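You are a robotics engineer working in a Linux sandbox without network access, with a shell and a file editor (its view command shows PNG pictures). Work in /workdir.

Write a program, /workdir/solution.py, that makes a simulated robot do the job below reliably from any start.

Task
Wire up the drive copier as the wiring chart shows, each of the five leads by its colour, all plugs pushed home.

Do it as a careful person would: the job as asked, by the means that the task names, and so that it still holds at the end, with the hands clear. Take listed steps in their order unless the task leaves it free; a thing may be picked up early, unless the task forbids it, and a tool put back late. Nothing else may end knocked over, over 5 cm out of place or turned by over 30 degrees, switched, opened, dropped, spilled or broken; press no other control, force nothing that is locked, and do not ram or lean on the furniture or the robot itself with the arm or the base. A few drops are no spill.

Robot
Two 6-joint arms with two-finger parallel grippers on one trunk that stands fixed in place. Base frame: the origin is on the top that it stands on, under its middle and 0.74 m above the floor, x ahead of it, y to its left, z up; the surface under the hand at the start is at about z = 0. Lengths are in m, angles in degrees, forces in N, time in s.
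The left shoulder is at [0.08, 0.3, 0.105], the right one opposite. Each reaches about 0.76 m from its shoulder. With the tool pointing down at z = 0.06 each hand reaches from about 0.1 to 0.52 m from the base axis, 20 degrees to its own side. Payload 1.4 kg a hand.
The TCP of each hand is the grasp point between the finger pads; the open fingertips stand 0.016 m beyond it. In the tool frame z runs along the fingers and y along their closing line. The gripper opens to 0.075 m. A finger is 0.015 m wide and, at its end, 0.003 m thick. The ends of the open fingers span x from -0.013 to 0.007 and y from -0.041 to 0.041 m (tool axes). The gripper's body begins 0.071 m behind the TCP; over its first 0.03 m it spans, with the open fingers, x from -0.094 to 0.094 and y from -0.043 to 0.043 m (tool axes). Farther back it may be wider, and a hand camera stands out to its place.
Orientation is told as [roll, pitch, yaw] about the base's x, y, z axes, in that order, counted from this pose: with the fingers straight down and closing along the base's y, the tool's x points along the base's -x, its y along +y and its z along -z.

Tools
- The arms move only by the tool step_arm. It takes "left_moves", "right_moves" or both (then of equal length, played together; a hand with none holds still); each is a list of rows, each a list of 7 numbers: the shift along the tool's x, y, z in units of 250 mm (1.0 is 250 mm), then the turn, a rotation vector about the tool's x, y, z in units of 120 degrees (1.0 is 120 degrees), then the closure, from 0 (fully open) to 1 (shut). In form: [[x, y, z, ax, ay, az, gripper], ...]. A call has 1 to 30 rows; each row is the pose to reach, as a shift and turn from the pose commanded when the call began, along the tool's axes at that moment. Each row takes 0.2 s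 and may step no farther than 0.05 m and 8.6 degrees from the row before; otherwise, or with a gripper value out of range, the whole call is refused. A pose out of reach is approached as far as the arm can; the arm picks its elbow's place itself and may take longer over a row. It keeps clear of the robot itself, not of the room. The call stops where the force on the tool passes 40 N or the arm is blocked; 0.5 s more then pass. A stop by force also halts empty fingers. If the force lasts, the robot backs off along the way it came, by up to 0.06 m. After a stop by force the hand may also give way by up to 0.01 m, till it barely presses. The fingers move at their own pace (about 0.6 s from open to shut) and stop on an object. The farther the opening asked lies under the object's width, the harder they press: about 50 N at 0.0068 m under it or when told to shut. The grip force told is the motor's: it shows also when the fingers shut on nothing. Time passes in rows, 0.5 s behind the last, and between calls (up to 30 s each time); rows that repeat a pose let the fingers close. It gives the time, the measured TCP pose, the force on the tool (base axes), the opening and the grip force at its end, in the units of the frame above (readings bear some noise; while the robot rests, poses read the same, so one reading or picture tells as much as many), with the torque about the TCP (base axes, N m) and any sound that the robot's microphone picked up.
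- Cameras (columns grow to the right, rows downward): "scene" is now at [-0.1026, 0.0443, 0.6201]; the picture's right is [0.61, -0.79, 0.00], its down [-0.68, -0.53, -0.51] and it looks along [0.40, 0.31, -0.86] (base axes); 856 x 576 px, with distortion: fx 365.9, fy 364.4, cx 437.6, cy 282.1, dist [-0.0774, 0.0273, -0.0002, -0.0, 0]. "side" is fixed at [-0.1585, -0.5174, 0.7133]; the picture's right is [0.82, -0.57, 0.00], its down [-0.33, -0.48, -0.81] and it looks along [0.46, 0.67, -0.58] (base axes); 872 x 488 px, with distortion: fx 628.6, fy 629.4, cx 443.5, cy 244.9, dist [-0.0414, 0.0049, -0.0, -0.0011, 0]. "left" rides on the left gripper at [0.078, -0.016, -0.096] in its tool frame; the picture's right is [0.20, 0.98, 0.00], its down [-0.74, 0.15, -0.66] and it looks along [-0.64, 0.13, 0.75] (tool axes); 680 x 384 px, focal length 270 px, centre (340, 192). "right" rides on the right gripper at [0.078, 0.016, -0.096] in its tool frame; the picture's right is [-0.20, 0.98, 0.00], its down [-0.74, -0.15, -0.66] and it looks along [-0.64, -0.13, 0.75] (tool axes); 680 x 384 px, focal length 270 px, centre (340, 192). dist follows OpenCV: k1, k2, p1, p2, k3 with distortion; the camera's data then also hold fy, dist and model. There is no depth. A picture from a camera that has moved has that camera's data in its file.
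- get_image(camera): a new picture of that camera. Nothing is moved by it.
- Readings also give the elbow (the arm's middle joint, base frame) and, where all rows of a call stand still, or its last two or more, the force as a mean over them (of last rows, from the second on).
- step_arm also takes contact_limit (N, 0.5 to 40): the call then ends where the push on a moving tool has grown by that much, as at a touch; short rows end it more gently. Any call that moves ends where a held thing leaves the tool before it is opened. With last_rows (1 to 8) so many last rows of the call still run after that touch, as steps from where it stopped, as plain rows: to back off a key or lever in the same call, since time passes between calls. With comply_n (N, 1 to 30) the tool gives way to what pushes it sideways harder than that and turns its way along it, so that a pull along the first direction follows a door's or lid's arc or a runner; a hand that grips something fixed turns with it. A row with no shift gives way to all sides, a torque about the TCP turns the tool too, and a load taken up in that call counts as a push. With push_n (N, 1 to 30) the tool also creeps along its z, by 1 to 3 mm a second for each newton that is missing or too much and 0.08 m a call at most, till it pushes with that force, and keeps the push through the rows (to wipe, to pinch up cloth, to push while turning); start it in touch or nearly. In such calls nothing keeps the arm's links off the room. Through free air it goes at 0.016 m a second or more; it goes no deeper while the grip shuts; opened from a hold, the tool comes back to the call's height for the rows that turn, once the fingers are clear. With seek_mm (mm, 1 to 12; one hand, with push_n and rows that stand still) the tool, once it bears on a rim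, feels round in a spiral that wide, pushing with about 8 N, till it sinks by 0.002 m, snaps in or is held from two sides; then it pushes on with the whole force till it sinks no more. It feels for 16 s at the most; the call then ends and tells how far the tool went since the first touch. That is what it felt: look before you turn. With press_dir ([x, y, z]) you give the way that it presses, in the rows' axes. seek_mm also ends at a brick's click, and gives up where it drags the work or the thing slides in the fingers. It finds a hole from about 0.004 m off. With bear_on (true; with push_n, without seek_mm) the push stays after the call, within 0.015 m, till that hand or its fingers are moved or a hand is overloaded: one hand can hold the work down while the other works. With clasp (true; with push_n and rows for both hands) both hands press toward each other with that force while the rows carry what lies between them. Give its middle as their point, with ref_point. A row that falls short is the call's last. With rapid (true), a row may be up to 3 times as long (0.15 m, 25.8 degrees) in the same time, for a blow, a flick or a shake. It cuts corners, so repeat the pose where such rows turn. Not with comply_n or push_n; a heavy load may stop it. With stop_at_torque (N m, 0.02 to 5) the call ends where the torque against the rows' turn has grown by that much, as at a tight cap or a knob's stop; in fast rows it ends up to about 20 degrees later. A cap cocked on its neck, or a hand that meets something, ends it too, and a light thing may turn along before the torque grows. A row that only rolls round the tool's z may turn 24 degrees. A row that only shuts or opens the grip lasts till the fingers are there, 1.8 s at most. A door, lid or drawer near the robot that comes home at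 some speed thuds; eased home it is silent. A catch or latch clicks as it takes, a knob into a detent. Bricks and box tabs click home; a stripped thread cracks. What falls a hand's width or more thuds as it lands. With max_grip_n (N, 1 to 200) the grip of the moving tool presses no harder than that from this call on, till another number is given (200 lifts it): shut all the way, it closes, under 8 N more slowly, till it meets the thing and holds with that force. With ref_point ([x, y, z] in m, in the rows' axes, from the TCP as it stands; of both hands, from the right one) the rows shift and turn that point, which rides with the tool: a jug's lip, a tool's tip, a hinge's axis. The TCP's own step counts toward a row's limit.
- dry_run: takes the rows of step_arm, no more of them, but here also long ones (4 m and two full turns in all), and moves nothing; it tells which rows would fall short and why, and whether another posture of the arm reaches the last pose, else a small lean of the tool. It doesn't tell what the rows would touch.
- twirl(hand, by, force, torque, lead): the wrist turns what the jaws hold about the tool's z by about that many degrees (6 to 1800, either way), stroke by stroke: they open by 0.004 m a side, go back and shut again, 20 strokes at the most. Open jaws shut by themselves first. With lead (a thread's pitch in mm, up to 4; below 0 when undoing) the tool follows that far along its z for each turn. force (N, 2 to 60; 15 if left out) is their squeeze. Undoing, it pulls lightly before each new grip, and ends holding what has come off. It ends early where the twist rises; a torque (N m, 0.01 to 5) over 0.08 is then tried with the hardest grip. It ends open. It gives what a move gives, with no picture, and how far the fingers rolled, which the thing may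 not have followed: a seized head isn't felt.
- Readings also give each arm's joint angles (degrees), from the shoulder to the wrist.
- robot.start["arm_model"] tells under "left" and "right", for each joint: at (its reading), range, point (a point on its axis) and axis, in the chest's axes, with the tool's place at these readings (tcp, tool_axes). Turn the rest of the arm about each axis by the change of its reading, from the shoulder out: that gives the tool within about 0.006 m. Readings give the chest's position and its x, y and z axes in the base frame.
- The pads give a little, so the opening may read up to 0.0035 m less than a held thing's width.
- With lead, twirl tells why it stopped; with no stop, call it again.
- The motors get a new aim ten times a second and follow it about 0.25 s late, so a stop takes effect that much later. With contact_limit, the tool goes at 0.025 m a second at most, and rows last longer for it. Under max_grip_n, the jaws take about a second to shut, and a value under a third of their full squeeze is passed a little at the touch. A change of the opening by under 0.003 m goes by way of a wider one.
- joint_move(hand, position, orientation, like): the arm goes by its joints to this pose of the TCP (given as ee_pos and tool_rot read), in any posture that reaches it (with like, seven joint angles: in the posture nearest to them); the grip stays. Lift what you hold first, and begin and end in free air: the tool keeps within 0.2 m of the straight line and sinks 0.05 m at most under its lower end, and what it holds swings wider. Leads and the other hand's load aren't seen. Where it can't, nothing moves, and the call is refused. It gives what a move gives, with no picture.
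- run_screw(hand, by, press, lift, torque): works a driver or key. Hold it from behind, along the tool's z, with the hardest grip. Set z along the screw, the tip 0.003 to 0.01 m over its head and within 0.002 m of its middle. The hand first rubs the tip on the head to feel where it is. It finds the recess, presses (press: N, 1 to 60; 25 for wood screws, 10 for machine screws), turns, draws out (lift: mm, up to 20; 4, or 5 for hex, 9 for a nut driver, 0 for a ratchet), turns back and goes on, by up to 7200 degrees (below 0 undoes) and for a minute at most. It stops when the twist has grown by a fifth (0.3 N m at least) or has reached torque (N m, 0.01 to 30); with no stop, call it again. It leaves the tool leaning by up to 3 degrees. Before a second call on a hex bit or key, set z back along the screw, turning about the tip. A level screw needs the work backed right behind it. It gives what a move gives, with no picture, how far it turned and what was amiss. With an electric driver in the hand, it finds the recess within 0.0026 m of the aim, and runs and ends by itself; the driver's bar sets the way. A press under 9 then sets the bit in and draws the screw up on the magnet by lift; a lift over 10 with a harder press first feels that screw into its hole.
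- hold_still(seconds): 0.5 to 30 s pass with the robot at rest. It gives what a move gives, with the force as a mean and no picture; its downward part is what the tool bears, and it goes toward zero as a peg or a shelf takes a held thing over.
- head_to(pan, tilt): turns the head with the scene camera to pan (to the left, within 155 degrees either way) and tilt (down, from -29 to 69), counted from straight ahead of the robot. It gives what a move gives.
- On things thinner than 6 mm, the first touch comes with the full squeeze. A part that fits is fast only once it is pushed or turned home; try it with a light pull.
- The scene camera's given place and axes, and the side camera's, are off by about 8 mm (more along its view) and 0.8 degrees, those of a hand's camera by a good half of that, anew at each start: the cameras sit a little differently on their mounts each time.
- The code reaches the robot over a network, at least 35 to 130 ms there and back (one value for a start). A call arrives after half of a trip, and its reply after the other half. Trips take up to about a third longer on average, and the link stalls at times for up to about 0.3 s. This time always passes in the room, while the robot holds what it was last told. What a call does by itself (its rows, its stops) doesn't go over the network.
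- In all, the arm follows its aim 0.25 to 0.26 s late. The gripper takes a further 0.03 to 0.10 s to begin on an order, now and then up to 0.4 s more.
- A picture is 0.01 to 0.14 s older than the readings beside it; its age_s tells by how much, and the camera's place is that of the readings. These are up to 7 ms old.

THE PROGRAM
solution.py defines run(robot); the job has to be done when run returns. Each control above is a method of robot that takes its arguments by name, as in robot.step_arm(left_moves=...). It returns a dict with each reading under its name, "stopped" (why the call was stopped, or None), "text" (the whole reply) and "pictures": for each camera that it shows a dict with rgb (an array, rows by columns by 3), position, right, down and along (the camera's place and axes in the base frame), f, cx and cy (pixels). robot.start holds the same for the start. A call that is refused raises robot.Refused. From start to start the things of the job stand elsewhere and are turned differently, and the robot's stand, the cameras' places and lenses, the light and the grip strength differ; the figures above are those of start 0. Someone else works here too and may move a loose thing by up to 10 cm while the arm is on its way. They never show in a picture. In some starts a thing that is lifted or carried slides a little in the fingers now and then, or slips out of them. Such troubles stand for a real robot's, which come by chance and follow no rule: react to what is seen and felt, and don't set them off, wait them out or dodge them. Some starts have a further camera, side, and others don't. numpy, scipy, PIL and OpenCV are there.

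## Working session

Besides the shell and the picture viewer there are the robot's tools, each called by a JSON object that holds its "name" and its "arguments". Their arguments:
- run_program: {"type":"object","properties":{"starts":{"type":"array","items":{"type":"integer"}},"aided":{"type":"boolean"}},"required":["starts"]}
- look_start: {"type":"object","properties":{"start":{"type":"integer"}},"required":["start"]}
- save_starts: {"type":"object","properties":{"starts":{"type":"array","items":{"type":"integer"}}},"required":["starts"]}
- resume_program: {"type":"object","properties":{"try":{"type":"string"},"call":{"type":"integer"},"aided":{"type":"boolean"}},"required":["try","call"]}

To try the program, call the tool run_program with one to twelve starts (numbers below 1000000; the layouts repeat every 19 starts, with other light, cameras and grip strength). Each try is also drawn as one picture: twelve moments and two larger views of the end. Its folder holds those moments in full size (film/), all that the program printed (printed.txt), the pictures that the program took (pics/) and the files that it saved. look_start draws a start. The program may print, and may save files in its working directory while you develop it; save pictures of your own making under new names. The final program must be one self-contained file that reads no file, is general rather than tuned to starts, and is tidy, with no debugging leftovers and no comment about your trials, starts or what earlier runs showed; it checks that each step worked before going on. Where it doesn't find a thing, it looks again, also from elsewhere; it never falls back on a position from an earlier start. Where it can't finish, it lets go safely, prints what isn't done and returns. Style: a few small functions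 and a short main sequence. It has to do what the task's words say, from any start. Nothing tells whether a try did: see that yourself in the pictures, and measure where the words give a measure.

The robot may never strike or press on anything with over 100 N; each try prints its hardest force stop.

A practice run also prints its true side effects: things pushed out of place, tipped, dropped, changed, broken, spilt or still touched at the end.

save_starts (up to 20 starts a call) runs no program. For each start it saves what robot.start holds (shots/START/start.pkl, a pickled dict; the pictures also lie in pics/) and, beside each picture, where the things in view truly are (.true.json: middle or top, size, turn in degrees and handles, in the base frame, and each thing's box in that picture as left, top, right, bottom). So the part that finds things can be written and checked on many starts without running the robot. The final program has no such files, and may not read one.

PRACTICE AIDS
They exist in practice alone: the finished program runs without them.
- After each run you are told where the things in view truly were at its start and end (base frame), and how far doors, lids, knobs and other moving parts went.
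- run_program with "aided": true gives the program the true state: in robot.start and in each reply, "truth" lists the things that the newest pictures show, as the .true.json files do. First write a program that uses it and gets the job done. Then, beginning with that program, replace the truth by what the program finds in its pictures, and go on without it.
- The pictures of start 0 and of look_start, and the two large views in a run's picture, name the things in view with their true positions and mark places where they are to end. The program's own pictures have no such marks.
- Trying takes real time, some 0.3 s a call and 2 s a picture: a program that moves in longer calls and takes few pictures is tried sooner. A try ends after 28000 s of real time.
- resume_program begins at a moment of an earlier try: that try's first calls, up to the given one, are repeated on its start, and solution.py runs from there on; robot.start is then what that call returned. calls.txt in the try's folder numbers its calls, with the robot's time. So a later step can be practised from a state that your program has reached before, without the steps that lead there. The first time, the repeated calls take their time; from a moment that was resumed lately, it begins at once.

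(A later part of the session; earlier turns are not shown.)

```bash
cd /workdir && cat src/z_main.py src/g_insert.py
```

```text
# ---------------------------------------------------------------- the job

def survey(arm, sockets):
    """For each socket, where the plug for it lies: of a lead's two plugs, the left one goes into the left socket."""
    seen = {colour: [] for colour in SHAPE}
    for lookout in LOOKOUTS:
        view = look_from(arm, sockets, lookout)
        for colour, places in seen.items():
            places += [plug[:3, 3] for plug in loose_plugs(arm, sockets, view, colour)]
            places.sort(key=lambda place: -place[1])
        if all(places and norm(places[0] - places[-1]) > LEAD_LENGTH * 0.8 for places in seen.values()):
            break
    middle = apply(sockets.row, [LANE, HOLES[:, 1].mean(), 0])
    return np.array([(seen[colour] or [middle])[-CHART[:index].count(colour)] for index, colour in enumerate(CHART)])


def leads_in_order(sockets, places):
    """Each lead's sockets. The leads on the left come first, and on either side those that lie nearest to the boxes."""
    x = apply(inv(sockets.row), places)[:, 0]
    leads = [[index for index, each in enumerate(CHART) if each == colour] for colour in SHAPE]
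    leads.sort(key=lambda ends: (SOCKET_SPACING[ends[0]] > SOCKET_SPACING[-1] / 2, -x[ends].mean()))
    if cross(places[leads[1]], places[leads[2]]):  # the inner one could drag the outer one in among the plugged leads
        leads[1], leads[2] = leads[2], leads[1]
    return leads


def ends_in_order(sockets, places, left, right):
    """The left end first, unless that would drag the right one and the left one has room to give way."""
    drags = norm(places[right] - sockets.mouth(left)[:3, 3]) > 0.42
    return [right, left] if drags and apply(inv(sockets.row), places[left])[1] < -0.03 else [left, right]


def let_go(arm, sockets, colour):
    """After a mishap, lay down what the hand holds and lift it clear."""
    with suppress(Trouble):
        if arm.held is not None and arm.reply["left_opening"] > 3 * MM:
            arm.move(arm.hand @ pose([-STANDOFF, 0, 0] if arm.hand[2, 3] > 0.012 else [0, 0, 0.01]), stride=7)
            set_down(arm, sockets, colour)
    with suppress(Trouble):
        if arm.held is not None or arm.hand[2, 3] < HOVER - 0.02:
            release(arm)


def is_home(arm, sockets, index):
    try:
        return make_fast(arm, sockets, index)
    except Trouble:
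        D.log("TROUBLE", sys.exc_info()[1])  #D
        let_go(arm, sockets, CHART[index])
        return False


def handle(arm, sockets, index, place, *steps):
    """Take the plug for a socket from near a place, and do these steps with it. Tries again after a mishap."""
    colour = CHART[index]
    for _ in range(5):
        D.log("=========", index, colour, arm.lag, arm.sag)  #D
        D.state(arm=arm, sockets=sockets, index=index, place=place)  #D
        try:
            take(arm, sockets, colour, find_plug(arm, sockets, colour, place))
            for step in steps:
                step(arm, sockets, index)
            return
        except Trouble as trouble:
            D.log("TROUBLE", trouble)  #D
            at_plug = arm.held is not None or arm.hand[2, 3] < HOVER + 0.04
            let_go(arm, sockets, colour)
            place = arm.hand[:3, 3] if at_plug else place
            if is_home(arm, sockets, index) or "in sight" in str(trouble):
                return


def wire_up(arm, sockets, places):
    """Plug in all leads. Those on the right are first drawn to their side, so that no loop hooks into a far one."""
    *left_leads, (near_left, near_right), (far_left, far_right) = leads_in_order(sockets, places)
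    for left, right in left_leads:
        for index in ends_in_order(sockets, places, left, right):
            handle(arm, sockets, index, places[index], plug_in)
    handle(arm, sockets, far_right, places[far_right], lay_aside)
    handle(arm, sockets, near_right, places[near_right], draw_out, plug_in)
    places[[near_left, far_left, far_right]] = apply(sockets.row, [[-0.08, -0.28, 0], [-0.15, -0.25, 0], [-0.18, -0.6, 0]])
    for index in (near_left, far_left, far_right):
        handle(arm, sockets, index, places[index], plug_in)


def run(robot):
    arm = Arm(robot)
    undone = range(len(CHART))
    try:
        sockets = get_bearings(arm)
        places = survey(arm, sockets)
        wire_up(arm, sockets, places)
        for mends_left in (2, 1, 0):
            undone = [index for index in range(len(CHART)) if not is_home(arm, sockets, index)]
            if not undone or not mends_left:
                break
            for index in undone:
                handle(arm, sockets, index, places[index], plug_in)
        travel(arm, sockets, sockets.row @ pose([LANE - 0.03, -0.3, 0.12], 0, 25))
    except Trouble as trouble:
        print(f"Stopped: {trouble}")
    for index in undone:
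        print(f"Not done: the {CHART[index]} plug is not home in socket {index + 1} from the left.")
# ---------------------------------------------------------------- plugging in

STANDOFF = 13 * MM
ACROSS = np.array([0, MM, MM])


def tip_of(colour):
    body, nose = SHAPE[colour][:, 0]
    return pose([body / 2 + nose, 0, 0])


def entry(arm, sockets, index):
    """A socket's mouth, tilted as far as the wrist needs to keep off the wall."""
    mouths = [sockets.mouth(index) @ pose(yaw=tilt / 2, roll=tilt) for tilt in np.arange(0, 5.1, 0.5)]
    return next((mouth for mouth in mouths if past_wall(arm, sockets, mouth @ pose([-0.042, 0, 0])) < -MM), mouths[-1])


def sight_hold(arm, sockets, colour, views, spread):
    """The plug's pose in the hand, as these views show it."""
    if views[-1].opening < SHAPE[colour][0, 1] - 4 * MM:
        raise Trouble("the plug has slipped out")
    matches = [Match(view, colour, sockets.mat, held=True) for view in views]
    seen = best_pose(lambda poses: np.mean([match.fine(poses) for match in matches], 0), arm.held, spread, pull=0.004)
    D.log("held" if len(views) == 1 else "hold", difference(arm.held, seen), D.tr(colour))  #D
    return seen


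def sight_tip(arm, sockets, colour):
    """The pose of the held plug's tip, counted from the hand's pose as it reads."""
    view = sockets.locate(arm.look())
    return inv(arm.hand) @ view.hand @ sight_hold(arm, sockets, colour, [view], [1.5, 0.3, 1, 0, 1.5, 0]) @ tip_of(colour)


def present(arm, sockets, index):
    """Bring the held plug before its socket, and see how it lies in the fingers, against the mat and the box."""
    colour, mouth = CHART[index], entry(arm, sockets, index)
    stations = (sockets.mouth(max(index, 1)) @ pose([-0.1, 0, 0.025], pitch=25),
                mouth @ pose([-2 * STANDOFF, 0, 0]) @ inv(arm.held @ tip_of(colour)))
    views = [look_from(arm, sockets, hand) for hand in stations]
    D.state(arm=arm, sockets=sockets, held=arm.held, index=index)  #D
    arm.held = sight_hold(arm, sockets, colour, views, [3, 0.3, 2, 0, 8, 0])
    if not -8 < angles(arm.held)[1] < 12 or arm.held[0, 3] < -MM:
        raise Trouble("the plug has slid in the fingers")
    return mouth


def push(arm, mouth, tip, depth, force):
    """Push the held plug into a socket, and ease off again."""
    arm.press(mouth @ pose([depth, 0, 0]) @ inv(tip), mouth[:3, 3], mouth[:3, 0],
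              [*np.linspace(8, force, 5), force, force / 2, 3, 1])


def approach(arm, target, tip, aim):
    """Bring the tip up to a socket from straight behind, and correct the aim for any miss. Gives the pose to retire to."""
    for _ in range(5):
        back, front = (target @ pose(aim - [gap, 0, 0]) @ inv(tip) for gap in (STANDOFF, 0))
        arm.move(back, front, stride=6)
        miss = difference(target, arm.hand @ tip)[:3]
        aim[:] = np.clip(aim - 0.5 * miss * ACROSS, -4 * MM, 4 * MM)
        D.log("approach", miss, aim * 1e3)  #D
        if not 1.5 < norm(miss[1:]) < 10:
            break
    if norm(miss[1:]) > 4:
        raise Trouble("something holds the hand back")
    return back


def try_socket(arm, sockets, colour, target, tip):
    """Press the tip lightly on a socket and, if it goes in, push until the plug snaps home. Gives the tip's pose as seen."""
    arm.snapped = False
    arm.press(target @ pose([MM, 0, 0]) @ inv(tip), target[:3, 3], target[:3, 0], [2, 5, 8, 11])
    for force, least_depth in ((18, -1.5), (25, 2)):
        seen = arm.hand @ sight_tip(arm, sockets, colour)
        depth, *aside = difference(target, seen)[:3]
        D.log("pressed", difference(target, arm.hand @ tip)[:3], "seen", difference(target, seen))  #D
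        if arm.snapped or depth - norm(aside) < least_depth:
            break
        push(arm, target, tip, SHAPE[colour][1, 0], force)
        D.log("pushed", force, arm.snapped, difference(target, arm.hand @ tip)[:3])  #D
        if arm.snapped:
            break
    return seen


def plug_in(arm, sockets, index):
    """Push the held plug home in its socket and let it go. Where it catches on the rim, try a little to the other side."""
    colour, mouth = CHART[index], present(arm, sockets, index)
    aim, shift = np.zeros(3), np.zeros(3)
    for height in (0, 0, 0, -1.3, 1.3, -2.5, 2.5):
        tip = sight_tip(arm, sockets, colour)
        tip[:3, :3] = motion(0.7 * difference(np.eye(4), tip))[:3, :3]
        target = raised(mouth @ pose(shift), height * MM)
        back = approach(arm, target, tip, aim)
        seen = try_socket(arm, sockets, colour, target, tip)
        if arm.snapped or difference(mouth, seen)[0] > 7:  # the socket holds it
            release(arm)
            break
        shift = np.clip(shift - 0.35 * difference(mouth, seen)[:3] * ACROSS, -1.8 * MM, 1.8 * MM)
        arm.move(back, stride=12)
        if not arm.in_step:  # the arm was blocked
            break
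    if not arm.snapped:
        raise Trouble("the plug has not snapped home")


def sight_plug(arm, sockets, index):
    """The pose of the plug in a socket, or None if there is none."""
    colour, arm.opening = CHART[index], AJAR
    above = sockets.mouth(max(index, 1)) @ pose([-0.035, 0, 0.05], pitch=15)
    match = Match(look_from(arm, sockets, above), colour, sockets.mat)
    start = sockets.mouth(index) @ pose([-SHAPE[colour][0, 0] / 2 - 2 * MM, 0, 0])
    plug = best_pose(match.rough, start, [3, 0.3, 0.3, 20 if SHAPE[colour] is POWER else 2, 2, 1.5], pull=0.004)
    plug = best_pose(match.fine, plug, [1.5, 0.2, 0.2, 3, 1, 1], pull=0.004)
    edges, core, _, cable = match.terms(plug[None])
    D.log("inspect", index, difference(start, plug) - [2, 0, 0, 0, 0, 0], edges, core, cable)  #D
    there = edges > 0.39 and core > 0.8 and edges + core + cable > 1.7
    return plug if there and difference(start, plug)[0] < 5 else None


def make_fast(arm, sockets, index):
    """Look at a socket, and push its plug home if it stands out. Tells whether the plug is home."""
    colour, mouth = CHART[index], entry(arm, sockets, index)
    (length, width, height), (depth, _, _) = SHAPE[colour]
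    for pushes_left in (2, 1, 0):
        plug = sight_plug(arm, sockets, index)
        if plug is None:
            return False
        middle = (inv(mouth) @ plug)[0, 3]
        if middle + length / 2 > -2.3 * MM:
            return True
        if pushes_left:
            D.log("NOTE push again", index)  #D
            hand = mouth @ pose([middle - GRIP_BACK, 0, GRIP_HEIGHT - MM - height / 2])
            arm.opening = width + 9 * MM
            travel(arm, sockets, raised(hand, 0.03))
            grasp(arm, colour, hand, mouth @ pose([middle, 0, 0]))
            push(arm, mouth, arm.held @ tip_of(colour), depth, 22)
            release(arm)
    return False
```

```bash
cd /workdir && cp solution.py release2.py && python3 -c "print([s%19 for s in range(3800,3819)])"
```

```text
[0, 1, 2, 3, 4, 5, 6, 7, 8, 9, 10, 11, 12, 13, 14, 15, 16, 17, 18]
```

{"name": "run_program", "arguments": {"starts": [3800,3801,3802,3803,3804,3805,3806,3807,3808,3809,3810,3811]}}

```text
start 3800: the program ran to its end; ended at 455 s after 369 calls; force stops 0; side effects: none; picture: runs/037_start3800/film.png
truly, at the start (base frame, m): yellow network lead middle [0.327, 0.345, 0.003]; yellow network plug middle [0.312, 0.542, 0.007], turned 5.0 degrees; yellow network plug middle [0.343, 0.147, 0.007], turned -175.0 degrees; red power lead middle [0.332, 0.455, 0.003]; red power plug middle [0.317, 0.652, 0.006], turned 4.0 degrees; red power plug middle [0.345, 0.258, 0.006], turned -176.0 degrees; green data lead middle [0.246, 0.27, 0.003]; green data plug middle [0.282, 0.463, 0.005], turned -18.0 degrees; green data plug middle [0.239, 0.074, 0.005], turned 180.0 degrees; black power lead middle [0.213, 0.428, 0.004]; black power plug middle [0.235,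 0.624, 0.006], turned -3.0 degrees; black power plug middle [0.176, 0.235, 0.006], turned 168.0 degrees; blue data lead middle [0.188, 0.318, 0.003]; blue data plug middle [0.179, 0.515, 0.005], turned 2.0 degrees; blue data plug middle [0.196, 0.121, 0.005], turned -178.0 degrees; knurled board screw middle [0.336, -0.272, 0.02], turned -90.0 degrees
truly, at the end (base frame, m): yellow network lead middle [0.286, 0.248, 0.012]; yellow network plug middle [0.388, 0.321, 0.026], turned -90.0 degrees; yellow network plug middle [0.388, 0.171, 0.026], turned -90.0 degrees; red power lead middle [0.283, 0.48, 0.012]; red power plug middle [0.385, 0.488, 0.026], turned -88.0 degrees; red power plug middle [0.385, 0.435, 0.026], turned -90.0 degrees; green data lead middle [0.281, 0.304, 0.012]; green data plug middle [0.385, 0.359, 0.026], turned -90.0 degrees; green data plug middle [0.385, 0.252, 0.025], turned -90.0 degrees; black power lead middle [0.292, 0.525, 0.013]; black power plug middle [0.385, 0.581, 0.026], turned -89.0 degrees; black power plug middle [0.385, 0.525, 0.026], turned -89.0 degrees; blue data lead middle [0.297, 0.497, 0.014]; blue data plug middle [0.385, 0.618, 0.026], turned -88.0 degrees; blue data plug middle [0.385, 0.397, 0.026], turned -90.0 degrees; knurled board screw middle [0.336, -0.272, 0.02], turned -90.0 degrees

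start 3801: the program ran to its end; ended at 427 s after 421 calls; force stops 0; side effects: none; picture: runs/037_start3801/film.png
truly, at the start (base frame, m): yellow network lead middle [0.334, 0.394, 0.003]; yellow network plug middle [0.333, 0.592, 0.007], turned 0.0 degrees; yellow network plug middle [0.336, 0.196, 0.007], turned -179.0 degrees; red power lead middle [0.293, 0.448, 0.003]; red power plug middle [0.294, 0.646, 0.006], turned -1.0 degrees; red power plug middle [0.29, 0.251, 0.006], turned 179.0 degrees; green data lead middle [0.261, 0.326, 0.003]; green data plug middle [0.253, 0.523, 0.005], turned 3.0 degrees; green data plug middle [0.27, 0.129, 0.005], turned -177.0 degrees; black power lead middle [0.194, 0.44, 0.003]; black power plug middle [0.237, 0.632, 0.006], turned -12.0 degrees; black power plug middle [0.148, 0.248, 0.006], turned 171.0 degrees; blue data lead middle [0.179, 0.276, 0.004]; blue data plug middle [0.161, 0.469, 0.005], turned -8.0 degrees; blue data plug middle [0.211, 0.082, 0.005], turned -175.0 degrees; knurled board screw middle [0.336, -0.272, 0.02], turned -90.0 degrees
truly, at the end (base frame, m): yellow network lead middle [0.286, 0.247, 0.012]; yellow network plug middle [0.388, 0.321, 0.026], turned -90.0 degrees; yellow network plug middle [0.388, 0.171, 0.026], turned -90.0 degrees; red power lead middle [0.282, 0.447, 0.012]; red power plug middle [0.385, 0.489, 0.026], turned -90.0 degrees; red power plug middle [0.385, 0.435, 0.026], turned -90.0 degrees; green data lead middle [0.281, 0.304, 0.013]; green data plug middle [0.385, 0.359, 0.026], turned -90.0 degrees; green data plug middle [0.385, 0.252, 0.026], turned -90.0 degrees; black power lead middle [0.28, 0.554, 0.013];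 black power plug middle [0.385, 0.581, 0.026], turned -90.0 degrees; black power plug middle [0.385, 0.525, 0.026], turned -90.0 degrees; blue data lead middle [0.295, 0.508, 0.015]; blue data plug middle [0.385, 0.619, 0.026], turned -90.0 degrees; blue data plug middle [0.385, 0.397, 0.026], turned -90.0 degrees; knurled board screw middle [0.336, -0.272, 0.02], turned -90.0 degrees

start 3802: the program ran to its end; ended at 445 s after 369 calls; force stops 0; side effects: none; picture: runs/037_start3802/film.png
truly, at the start (base frame, m): yellow network lead middle [0.344, 0.349, 0.003]; yellow network plug middle [0.359, 0.546, 0.007], turned 4.0 degrees; yellow network plug middle [0.313, 0.155, 0.007], turned 177.0 degrees; red power lead middle [0.333, 0.428, 0.004]; red power plug middle [0.306, 0.623, 0.006], turned 5.0 degrees; red power plug middle [0.346, 0.232, 0.006], turned -180.0 degrees; green data lead middle [0.251, 0.337, 0.003]; green data plug middle [0.246, 0.533, 0.005], turned 2.0 degrees; green data plug middle [0.258, 0.14, 0.005], turned -178.0 degrees; black power lead middle [0.2, 0.434, 0.003]; black power plug middle [0.172, 0.63, 0.006], turned 8.0 degrees; black power plug middle [0.228, 0.239, 0.006], turned -172.0 degrees; blue data lead middle [0.177, 0.343, 0.003]; blue data plug middle [0.17, 0.54, 0.005], turned 2.0 degrees; blue data plug middle [0.182, 0.146, 0.005], turned -178.0 degrees; knurled board screw middle [0.336, -0.272, 0.02], turned -90.0 degrees
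truly, at the end (base frame, m): yellow network lead middle [0.286, 0.247, 0.012]; yellow network plug middle [0.388, 0.321, 0.026], turned -90.0 degrees; yellow network plug middle [0.388, 0.171, 0.026], turned -90.0 degrees; red power lead middle [0.282, 0.447, 0.012]; red power plug middle [0.385, 0.489, 0.026], turned -90.0 degrees; red power plug middle [0.385, 0.435, 0.026], turned -90.0 degrees; green data lead middle [0.281, 0.303, 0.013]; green data plug middle [0.385, 0.359, 0.026], turned -90.0 degrees; green data plug middle [0.385, 0.252, 0.026], turned -90.0 degrees; black power lead middle [0.28, 0.551, 0.011]; black power plug middle [0.385, 0.581, 0.025], turned -90.0 degrees; black power plug middle [0.385, 0.525, 0.026], turned -90.0 degrees; blue data lead middle [0.294, 0.506, 0.017]; blue data plug middle [0.385, 0.618, 0.026], turned -88.0 degrees; blue data plug middle [0.385, 0.397, 0.026], turned -90.0 degrees; knurled board screw middle [0.336, -0.272, 0.02], turned -90.0 degrees

start 3803: the program ran to its end; ended at 438 s after 379 calls; force stops 0; side effects: none; picture: runs/037_start3803/film.png
truly, at the start (base frame, m): yellow network lead middle [0.321, 0.323, 0.003]; yellow network plug middle [0.339, 0.52, 0.007], turned -8.0 degrees; yellow network plug middle [0.317, 0.125, 0.007], turned -179.0 degrees; red power lead middle [0.302, 0.425, 0.003]; red power plug middle [0.317, 0.622, 0.006], turned -4.0 degrees; red power plug middle [0.286, 0.229, 0.006], turned 176.0 degrees; green data lead middle [0.243, 0.387, 0.003]; green data plug middle [0.256, 0.584, 0.005], turned -4.0 degrees; green data plug middle [0.232, 0.19, 0.005], turned 176.0 degrees; black power lead middle [0.198, 0.452, 0.003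]; black power plug middle [0.185, 0.649, 0.006], turned 4.0 degrees; black power plug middle [0.21, 0.255, 0.006], turned -176.0 degrees; blue data lead middle [0.147, 0.445, 0.003]; blue data plug middle [0.121, 0.64, 0.005], turned 8.0 degrees; blue data plug middle [0.172, 0.25, 0.005], turned -172.0 degrees; knurled board screw middle [0.336, -0.272, 0.02], turned -90.0 degrees
truly, at the end (base frame, m): yellow network lead middle [0.286, 0.248, 0.013]; yellow network plug middle [0.388, 0.321, 0.026], turned -90.0 degrees; yellow network plug middle [0.388, 0.171, 0.026], turned -90.0 degrees; red power lead middle [0.281, 0.45, 0.013]; red power plug middle [0.385, 0.489, 0.026], turned -90.0 degrees; red power plug middle [0.385, 0.435, 0.026], turned -90.0 degrees; green data lead middle [0.281, 0.303, 0.013]; green data plug middle [0.385, 0.359, 0.026], turned -90.0 degrees; green data plug middle [0.385, 0.252, 0.025], turned -90.0 degrees; black power lead middle [0.281, 0.542, 0.012]; black power plug middle [0.385, 0.581, 0.026], turned -90.0 degrees; black power plug middle [0.385, 0.525, 0.026], turned -90.0 degrees; blue data lead middle [0.294, 0.506, 0.017]; blue data plug middle [0.385, 0.618, 0.026], turned -88.0 degrees; blue data plug middle [0.385, 0.397, 0.026], turned -91.0 degrees; knurled board screw middle [0.336, -0.272, 0.02], turned -90.0 degrees

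start 3804: the program ran to its end; ended at 454 s after 383 calls; force stops 0; side effects: none; picture: runs/037_start3804/film.png
truly, at the start (base frame, m): yellow network lead middle [0.338, 0.363, 0.004]; yellow network plug middle [0.316, 0.559, 0.007], turned 0.0 degrees; yellow network plug middle [0.353, 0.168, 0.007], turned -178.0 degrees; red power lead middle [0.329, 0.448, 0.003]; red power plug middle [0.36, 0.638, 0.006], turned 2.0 degrees; red power plug middle [0.301, 0.26, 0.006], turned -172.0 degrees; green data lead middle [0.255, 0.364, 0.003]; green data plug middle [0.245, 0.561, 0.005], turned 3.0 degrees; green data plug middle [0.266, 0.167, 0.005], turned -177.0 degrees; black power lead middle [0.176, 0.44, 0.003]; black power plug middle [0.193, 0.636, 0.006], turned -5.0 degrees; black power plug middle [0.16, 0.243, 0.006], turned 175.0 degrees; blue data lead middle [0.159, 0.325, 0.003]; blue data plug middle [0.164, 0.522, 0.005], turned 1.0 degrees; blue data plug middle [0.144, 0.129, 0.005], turned 175.0 degrees; knurled board screw middle [0.336, -0.272, 0.02], turned -90.0 degrees
truly, at the end (base frame, m): yellow network lead middle [0.286, 0.249, 0.012]; yellow network plug middle [0.388, 0.321, 0.026], turned -90.0 degrees; yellow network plug middle [0.388, 0.171, 0.026], turned -90.0 degrees; red power lead middle [0.327, 0.422, 0.012]; red power plug middle [0.385, 0.488, 0.026], turned -88.0 degrees; red power plug middle [0.385, 0.435, 0.026], turned -90.0 degrees; green data lead middle [0.281, 0.304, 0.012]; green data plug middle [0.385, 0.359, 0.025], turned -90.0 degrees; green data plug middle [0.385, 0.252, 0.025], turned -90.0 degrees; black power lead middle [0.283, 0.535, 0.012]; black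 power plug middle [0.385, 0.581, 0.026], turned -90.0 degrees; black power plug middle [0.385, 0.525, 0.025], turned -90.0 degrees; blue data lead middle [0.294, 0.505, 0.017]; blue data plug middle [0.385, 0.618, 0.026], turned -88.0 degrees; blue data plug middle [0.385, 0.397, 0.026], turned -90.0 degrees; knurled board screw middle [0.336, -0.272, 0.02], turned -90.0 degrees

start 3805: the program ran to its end; ended at 458 s after 397 calls; force stops 0; side effects: none; picture: runs/037_start3805/film.png
truly, at the start (base frame, m): yellow network lead middle [0.339, 0.355, 0.004]; yellow network plug middle [0.327, 0.551, 0.007], turned -6.0 degrees; yellow network plug middle [0.362, 0.159, 0.007], turned -177.0 degrees; red power lead middle [0.327, 0.431, 0.003]; red power plug middle [0.363, 0.613, 0.006], turned 15.0 degrees; red power plug middle [0.301, 0.247, 0.006], turned -172.0 degrees; green data lead middle [0.246, 0.325, 0.003]; green data plug middle [0.253, 0.521, 0.005], turned -2.0 degrees; green data plug middle [0.24, 0.127, 0.005], turned 178.0 degrees; black power lead middle [0.211, 0.445, 0.003]; black power plug middle [0.203, 0.642, 0.006], turned 2.0 degrees; black power plug middle [0.219, 0.248, 0.006], turned -178.0 degrees; blue data lead middle [0.143, 0.357, 0.003]; blue data plug middle [0.1, 0.55, 0.005], turned 12.0 degrees; blue data plug middle [0.184, 0.165, 0.005], turned -168.0 degrees; knurled board screw middle [0.336, -0.272, 0.02], turned -90.0 degrees
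truly, at the end (base frame, m): yellow network lead middle [0.286, 0.247, 0.013]; yellow network plug middle [0.388, 0.321, 0.026], turned -90.0 degrees; yellow network plug middle [0.388, 0.171, 0.026], turned -90.0 degrees; red power lead middle [0.324, 0.412, 0.012]; red power plug middle [0.385, 0.488, 0.026], turned -86.0 degrees; red power plug middle [0.385, 0.435, 0.026], turned -90.0 degrees; green data lead middle [0.281, 0.304, 0.013]; green data plug middle [0.385, 0.359, 0.026], turned -90.0 degrees; green data plug middle [0.385, 0.252, 0.026], turned -90.0 degrees; black power lead middle [0.287, 0.53, 0.014]; black power plug middle [0.385, 0.581, 0.026], turned -90.0 degrees; black power plug middle [0.385, 0.525, 0.025], turned -90.0 degrees; blue data lead middle [0.293, 0.506, 0.022]; blue data plug middle [0.384, 0.618, 0.025], turned -87.0 degrees; blue data plug middle [0.385, 0.397, 0.026], turned -90.0 degrees; knurled board screw middle [0.336, -0.272, 0.02], turned -90.0 degrees

start 3806: the program ran to its end; ended at 450 s after 382 calls; force stops 0; side effects: none; picture: runs/037_start3806/film.png
truly, at the start (base frame, m): yellow network lead middle [0.339, 0.332, 0.003]; yellow network plug middle [0.349, 0.529, 0.007], turned -3.0 degrees; yellow network plug middle [0.329, 0.134, 0.007], turned 177.0 degrees; red power lead middle [0.305, 0.455, 0.003]; red power plug middle [0.329, 0.651, 0.006], turned -7.0 degrees; red power plug middle [0.279, 0.26, 0.006], turned 173.0 degrees; green data lead middle [0.254, 0.357, 0.003]; green data plug middle [0.258, 0.554, 0.005], turned -1.0 degrees; green data plug middle [0.25, 0.16, 0.005], turned 179.0 degrees; black power lead middle [0.227, 0.429, 0.003];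 black power plug middle [0.233, 0.626, 0.006], turned -2.0 degrees; black power plug middle [0.222, 0.232, 0.006], turned 178.0 degrees; blue data lead middle [0.162, 0.33, 0.003]; blue data plug middle [0.132, 0.525, 0.005], turned 9.0 degrees; blue data plug middle [0.191, 0.135, 0.005], turned -171.0 degrees; knurled board screw middle [0.336, -0.272, 0.02], turned -90.0 degrees
truly, at the end (base frame, m): yellow network lead middle [0.286, 0.247, 0.012]; yellow network plug middle [0.388, 0.321, 0.026], turned -90.0 degrees; yellow network plug middle [0.388, 0.171, 0.026], turned -90.0 degrees; red power lead middle [0.281, 0.449, 0.012]; red power plug middle [0.385, 0.489, 0.026], turned -90.0 degrees; red power plug middle [0.385, 0.435, 0.026], turned -90.0 degrees; green data lead middle [0.281, 0.304, 0.012]; green data plug middle [0.385, 0.359, 0.026], turned -90.0 degrees; green data plug middle [0.385, 0.252, 0.026], turned -90.0 degrees; black power lead middle [0.284, 0.533, 0.012]; black power plug middle [0.385, 0.581, 0.026], turned -90.0 degrees; black power plug middle [0.385, 0.525, 0.026], turned -90.0 degrees; blue data lead middle [0.294, 0.508, 0.017]; blue data plug middle [0.385, 0.619, 0.025], turned -90.0 degrees; blue data plug middle [0.385, 0.397, 0.026], turned -90.0 degrees; knurled board screw middle [0.336, -0.272, 0.02], turned -90.0 degrees

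start 3807: the program ran to its end; ended at 465 s after 375 calls; force stops 0; side effects: none; picture: runs/037_start3807/film.png
truly, at the start (base frame, m): yellow network lead middle [0.33, 0.435, 0.003]; yellow network plug middle [0.322, 0.633, 0.007], turned 2.0 degrees; yellow network plug middle [0.339, 0.237, 0.007], turned -178.0 degrees; red power lead middle [0.295, 0.434, 0.003]; red power plug middle [0.291, 0.631, 0.006], turned -4.0 degrees; red power plug middle [0.317, 0.238, 0.006], turned -174.0 degrees; green data lead middle [0.263, 0.275, 0.003]; green data plug middle [0.262, 0.467, 0.005], turned -21.0 degrees; green data plug middle [0.293, 0.081, 0.005], turned -176.0 degrees; black power lead middle [0.233, 0.454, 0.003]; black power plug middle [0.249, 0.651, 0.006], turned -4.0 degrees; black power plug middle [0.218, 0.257, 0.006], turned 176.0 degrees; blue data lead middle [0.167, 0.328, 0.003]; blue data plug middle [0.115, 0.518, 0.005], turned 15.0 degrees; blue data plug middle [0.218, 0.138, 0.005], turned -165.0 degrees; knurled board screw middle [0.336, -0.272, 0.02], turned -90.0 degrees
truly, at the end (base frame, m): yellow network lead middle [0.287, 0.245, 0.013]; yellow network plug middle [0.388, 0.321, 0.026], turned -90.0 degrees; yellow network plug middle [0.388, 0.171, 0.026], turned -90.0 degrees; red power lead middle [0.288, 0.44, 0.013]; red power plug middle [0.385, 0.489, 0.026], turned -90.0 degrees; red power plug middle [0.385, 0.435, 0.026], turned -90.0 degrees; green data lead middle [0.281, 0.303, 0.013]; green data plug middle [0.385, 0.359, 0.026], turned -90.0 degrees; green data plug middle [0.385, 0.252, 0.026], turned -90.0 degrees; black power lead middle [0.28, 0.559, 0.011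]; black power plug middle [0.385, 0.581, 0.026], turned -90.0 degrees; black power plug middle [0.385, 0.525, 0.026], turned -90.0 degrees; blue data lead middle [0.294, 0.503, 0.017]; blue data plug middle [0.385, 0.397, 0.026], turned -90.0 degrees; knurled board screw middle [0.336, -0.272, 0.02], turned -90.0 degrees; new board middle [0.366, -0.22, 0.021], turned -90.0 degrees

start 3808: the program ran to its end; ended at 516 s after 439 calls; force stops 0; side effects: none; picture: runs/037_start3808/film.png
truly, at the start (base frame, m): yellow network lead middle [0.328, 0.301, 0.003]; yellow network plug middle [0.313, 0.498, 0.007], turned 4.0 degrees; yellow network plug middle [0.343, 0.103, 0.007], turned -176.0 degrees; red power lead middle [0.346, 0.43, 0.003]; red power plug middle [0.333, 0.627, 0.006], turned 3.0 degrees; red power plug middle [0.357, 0.233, 0.006], turned -177.0 degrees; green data lead middle [0.24, 0.268, 0.003]; green data plug middle [0.24, 0.465, 0.005], turned -1.0 degrees; green data plug middle [0.243, 0.071, 0.005], turned -179.0 degrees; black power lead middle [0.189, 0.45, 0.004]; black power plug middle [0.169, 0.646, 0.006], turned 5.0 degrees; black power plug middle [0.204, 0.254, 0.006], turned -179.0 degrees; blue data lead middle [0.216, 0.449, 0.003]; blue data plug middle [0.271, 0.638, 0.005], turned -18.0 degrees; blue data plug middle [0.158, 0.261, 0.005], turned 164.0 degrees; knurled board screw middle [0.336, -0.272, 0.02], turned -90.0 degrees
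truly, at the end (base frame, m): yellow network lead middle [0.286, 0.248, 0.013]; yellow network plug middle [0.388, 0.321, 0.026], turned -90.0 degrees; yellow network plug middle [0.388, 0.171, 0.026], turned -90.0 degrees; red power lead middle [0.285, 0.438, 0.012]; red power plug middle [0.385, 0.489, 0.026], turned -90.0 degrees; red power plug middle [0.385, 0.435, 0.026], turned -90.0 degrees; green data lead middle [0.281, 0.304, 0.013]; green data plug middle [0.385, 0.359, 0.026], turned -90.0 degrees; green data plug middle [0.385, 0.252, 0.026], turned -90.0 degrees; black power lead middle [0.28, 0.55, 0.012]; black power plug middle [0.385, 0.581, 0.026], turned -90.0 degrees; black power plug middle [0.385, 0.525, 0.025], turned -90.0 degrees; blue data lead middle [0.295, 0.507, 0.013]; blue data plug middle [0.385, 0.619, 0.026], turned -89.0 degrees; blue data plug middle [0.385, 0.397, 0.026], turned -90.0 degrees; knurled board screw middle [0.336, -0.272, 0.02], turned -90.0 degrees

start 3809: the program ran to its end; ended at 446 s after 388 calls; force stops 0; side effects: none; picture: runs/037_start3809/film.png
truly, at the start (base frame, m): yellow network lead middle [0.354, 0.456, 0.003]; yellow network plug middle [0.35, 0.654, 0.007], turned 1.0 degrees; yellow network plug middle [0.358, 0.258, 0.007], turned -179.0 degrees; red power lead middle [0.306, 0.382, 0.003]; red power plug middle [0.315, 0.579, 0.006], turned -1.0 degrees; red power plug middle [0.305, 0.185, 0.006], turned 179.0 degrees; green data lead middle [0.299, 0.29, 0.004]; green data plug middle [0.335, 0.482, 0.005], turned -3.0 degrees; green data plug middle [0.251, 0.1, 0.005], turned 171.0 degrees; black power lead middle [0.188, 0.442, 0.003]; black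 power plug middle [0.144, 0.635, 0.006], turned 13.0 degrees; black power plug middle [0.232, 0.25, 0.006], turned -167.0 degrees; blue data lead middle [0.172, 0.343, 0.003]; blue data plug middle [0.187, 0.539, 0.005], turned -5.0 degrees; blue data plug middle [0.156, 0.146, 0.005], turned 175.0 degrees; knurled board screw middle [0.336, -0.272, 0.02], turned -90.0 degrees
truly, at the end (base frame, m): yellow network lead middle [0.286, 0.248, 0.013]; yellow network plug middle [0.388, 0.321, 0.026], turned -90.0 degrees; yellow network plug middle [0.388, 0.171, 0.026], turned -90.0 degrees; red power lead middle [0.293, 0.428, 0.01]; red power plug middle [0.385, 0.489, 0.025], turned -90.0 degrees; red power plug middle [0.385, 0.435, 0.026], turned -89.0 degrees; green data lead middle [0.281, 0.303, 0.013]; green data plug middle [0.385, 0.359, 0.025], turned -90.0 degrees; green data plug middle [0.385, 0.252, 0.026], turned -90.0 degrees; black power lead middle [0.28, 0.558, 0.012]; black power plug middle [0.385, 0.581, 0.025], turned -90.0 degrees; black power plug middle [0.385, 0.525, 0.025], turned -90.0 degrees; blue data lead middle [0.295, 0.506, 0.013]; blue data plug middle [0.385, 0.397, 0.026], turned -90.0 degrees; knurled board screw middle [0.336, -0.272, 0.02], turned -90.0 degrees; new board middle [0.366, -0.22, 0.021], turned -90.0 degrees

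start 3810: the program ran to its end; ended at 486 s after 407 calls; force stops 0; side effects: none; picture: runs/037_start3810/film.png
truly, at the start (base frame, m): yellow network lead middle [0.349, 0.314, 0.003]; yellow network plug middle [0.362, 0.512, 0.007], turned -4.0 degrees; yellow network plug middle [0.336, 0.116, 0.007], turned 176.0 degrees; red power lead middle [0.304, 0.371, 0.003]; red power plug middle [0.307, 0.568, 0.006], turned -1.0 degrees; red power plug middle [0.3, 0.174, 0.006], turned 179.0 degrees; green data lead middle [0.264, 0.297, 0.003]; green data plug middle [0.25, 0.494, 0.005], turned 4.0 degrees; green data plug middle [0.279, 0.101, 0.005], turned -176.0 degrees; black power lead middle [0.236, 0.43, 0.003]; black power plug middle [0.246, 0.627, 0.006], turned -3.0 degrees; black power plug middle [0.227, 0.233, 0.006], turned 177.0 degrees; blue data lead middle [0.179, 0.334, 0.003]; blue data plug middle [0.185, 0.531, 0.005], turned -2.0 degrees; blue data plug middle [0.171, 0.137, 0.005], turned 178.0 degrees; knurled board screw middle [0.336, -0.272, 0.02], turned -90.0 degrees
truly, at the end (base frame, m): yellow network lead middle [0.286, 0.248, 0.013]; yellow network plug middle [0.388, 0.321, 0.026], turned -90.0 degrees; yellow network plug middle [0.388, 0.171, 0.026], turned -90.0 degrees; red power lead middle [0.283, 0.444, 0.012]; red power plug middle [0.385, 0.489, 0.026], turned -90.0 degrees; red power plug middle [0.385, 0.435, 0.026], turned -90.0 degrees; green data lead middle [0.281, 0.303, 0.013]; green data plug middle [0.385, 0.359, 0.026], turned -90.0 degrees; green data plug middle [0.385, 0.252, 0.026], turned -90.0 degrees; black power lead middle [0.28, 0.559, 0.012]; black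 power plug middle [0.385, 0.581, 0.026], turned -90.0 degrees; black power plug middle [0.385, 0.525, 0.026], turned -90.0 degrees; blue data lead middle [0.294, 0.507, 0.017]; blue data plug middle [0.385, 0.619, 0.026], turned -89.0 degrees; blue data plug middle [0.385, 0.397, 0.026], turned -90.0 degrees; knurled board screw middle [0.336, -0.272, 0.02], turned -90.0 degrees

start 3811: the program ran to its end; ended at 504 s after 429 calls; force stops 0; side effects: none; picture: runs/037_start3811/film.png
truly, at the start (base frame, m): yellow network lead middle [0.361, 0.342, 0.003]; yellow network plug middle [0.364, 0.54, 0.007], turned -1.0 degrees; yellow network plug middle [0.358, 0.144, 0.007], turned 179.0 degrees; red power lead middle [0.293, 0.43, 0.003]; red power plug middle [0.302, 0.627, 0.006], turned -3.0 degrees; red power plug middle [0.282, 0.233, 0.006], turned 177.0 degrees; green data lead middle [0.229, 0.275, 0.003]; green data plug middle [0.27, 0.467, 0.005], turned -11.0 degrees; green data plug middle [0.195, 0.082, 0.005], turned 175.0 degrees; black power lead middle [0.223, 0.414, 0.003]; black power plug middle [0.226, 0.612, 0.006], turned -1.0 degrees; black power plug middle [0.226, 0.217, 0.006], turned -175.0 degrees; blue data lead middle [0.15, 0.328, 0.003]; blue data plug middle [0.177, 0.523, 0.005], turned -8.0 degrees; blue data plug middle [0.121, 0.133, 0.005], turned 172.0 degrees; knurled board screw middle [0.336, -0.272, 0.02], turned -90.0 degrees
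truly, at the end (base frame, m): yellow network lead middle [0.286, 0.249, 0.013]; yellow network plug middle [0.388, 0.321, 0.026], turned -90.0 degrees; yellow network plug middle [0.388, 0.171, 0.026], turned -90.0 degrees; red power lead middle [0.28, 0.454, 0.013]; red power plug middle [0.385, 0.489, 0.026], turned -90.0 degrees; red power plug middle [0.385, 0.435, 0.026], turned -90.0 degrees; green data lead middle [0.281, 0.303, 0.012]; green data plug middle [0.385, 0.359, 0.026], turned -90.0 degrees; green data plug middle [0.385, 0.252, 0.025], turned -90.0 degrees; black power lead middle [0.28, 0.556, 0.012]; black power plug middle [0.385, 0.581, 0.026], turned -90.0 degrees; black power plug middle [0.385, 0.525, 0.026], turned -90.0 degrees; blue data lead middle [0.294, 0.507, 0.017]; blue data plug middle [0.385, 0.619, 0.026], turned -89.0 degrees; blue data plug middle [0.385, 0.397, 0.026], turned -90.0 degrees; knurled board screw middle [0.336, -0.272, 0.02], turned -90.0 degrees
```

```bash
cd /workdir && for d in runs/037_*; do echo "$d: $(wc -c < $d/printed.txt) bytes: $(cat $d/printed.txt | head -3)"; done; ls runs/037_start3807; ls runs/037_start3807/pics | tail -30; cat dev/pv.py
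```

```text
runs/037_start3800: 0 bytes: 
runs/037_start3801: 0 bytes: 
runs/037_start3802: 0 bytes: 
runs/037_start3803: 0 bytes: 
runs/037_start3804: 0 bytes: 
runs/037_start3805: 0 bytes: 
runs/037_start3806: 0 bytes: 
runs/037_start3807: 0 bytes: 
runs/037_start3808: 0 bytes: 
runs/037_start3809: 0 bytes: 
runs/037_start3810: 0 bytes: 
runs/037_start3811: 0 bytes: 
calls.txt
film
film.png
pics
printed.txt
solution.py
366_left.json
366_left.png
374_left.json
374_left.png
377_left.json
377_left.png
378_left.json
378_left.png
382_left.json
382_left.png
388_left.json
388_left.png
391_left.json
391_left.png
394_left.json
394_left.png
397_left.json
397_left.png
400_left.json
400_left.png
404_left.json
404_left.png
407_left.json
407_left.png
410_left.json
410_left.png
413_left.json
413_left.png
416_left.json
416_left.png
import sys,cv2,numpy as np
# pv.py run cols scale pics...
run=sys.argv[1]; cols=int(sys.argv[2]); s=float(sys.argv[3]); ims=[]
for n in sys.argv[4:]:
    im=cv2.imread(f'/workdir/runs/{run}/pics/{int(n):03d}_left.png')[::-1,::-1]
    im=np.uint8((im/255.)**.75*255)
    im=cv2.resize(im,None,fx=s,fy=s,interpolation=cv2.INTER_AREA if s<1 else cv2.INTER_CUBIC)
    cv2.putText(im,n,(4,16),0,.55,(255,255,255),2); ims.append(im)
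while len(ims)%cols: ims.append(ims[0]*0)
cv2.imwrite('/workdir/view/a.png',np.vstack([np.hstack(ims[i:i+cols]) for i in range(0,len(ims),cols)]))
```

View /workdir/runs/037_start3807/film.png

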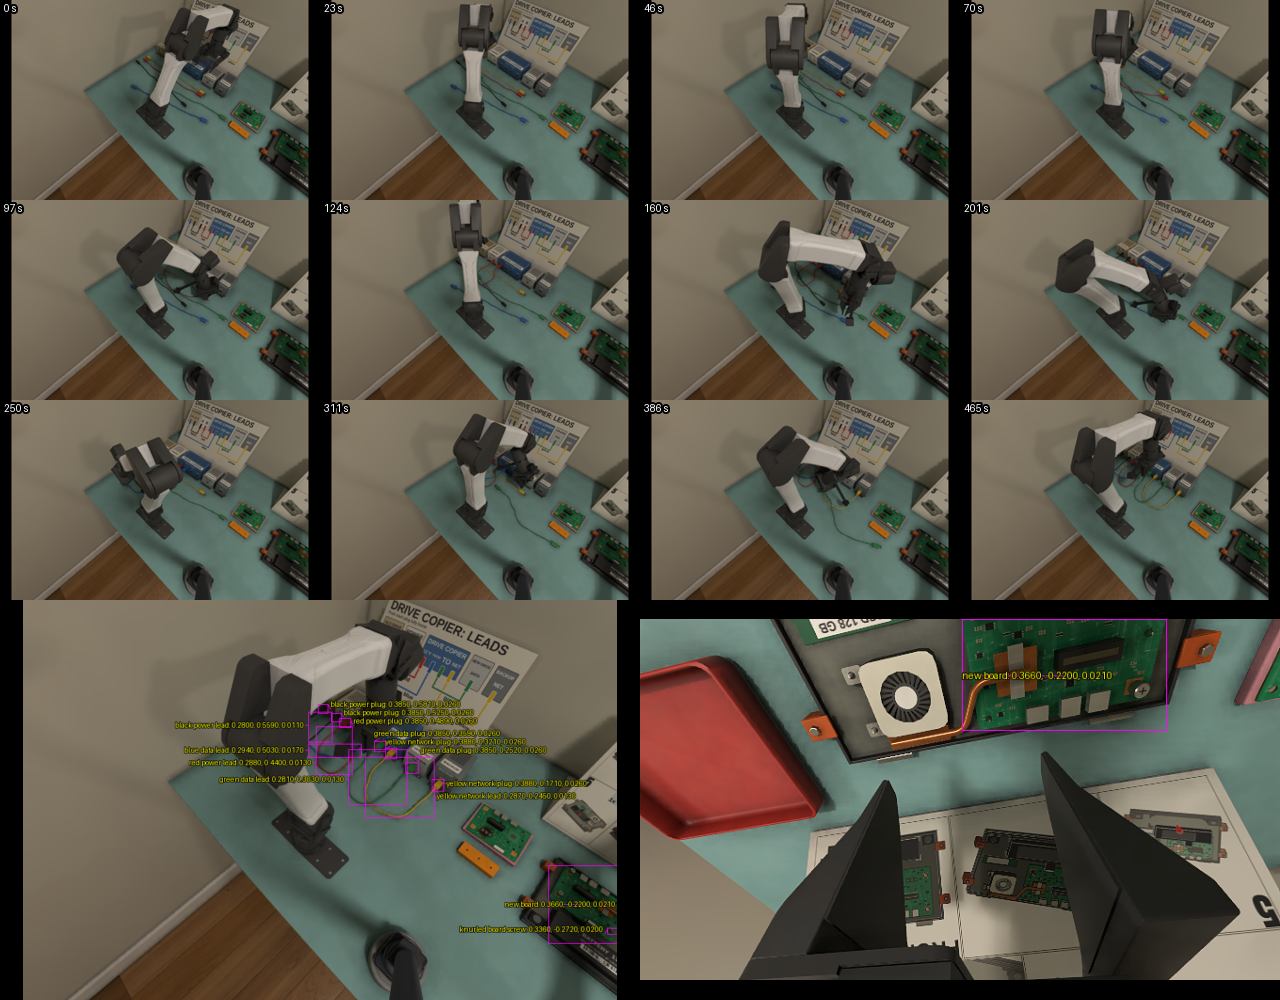

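```bash
cd /workdir && python3 - <<'E'
import cv2,glob,numpy as np
ims=[]
for r in ('037_start3807','037_start3809','037_start3806','037_start3811'):
    fs=sorted(glob.glob(f'runs/{r}/pics/*_left.png'))
    f=fs[-10]; print(f)
    im=cv2.imread(f)[::-1,::-1]; im=np.uint8((im/255.)**.75*255).copy()
    cv2.putText(im,r,(4,16),0,.55,(255,255,255),2); ims.append(im)
cv2.imwrite('view/a.png',np.vstack([np.hstack(ims[:2]),np.hstack(ims[2:])]))
E
```

```text
runs/037_start3807/pics/388_left.png
runs/037_start3809/pics/400_left.png
runs/037_start3806/pics/394_left.png
runs/037_start3811/pics/444_left.png
```

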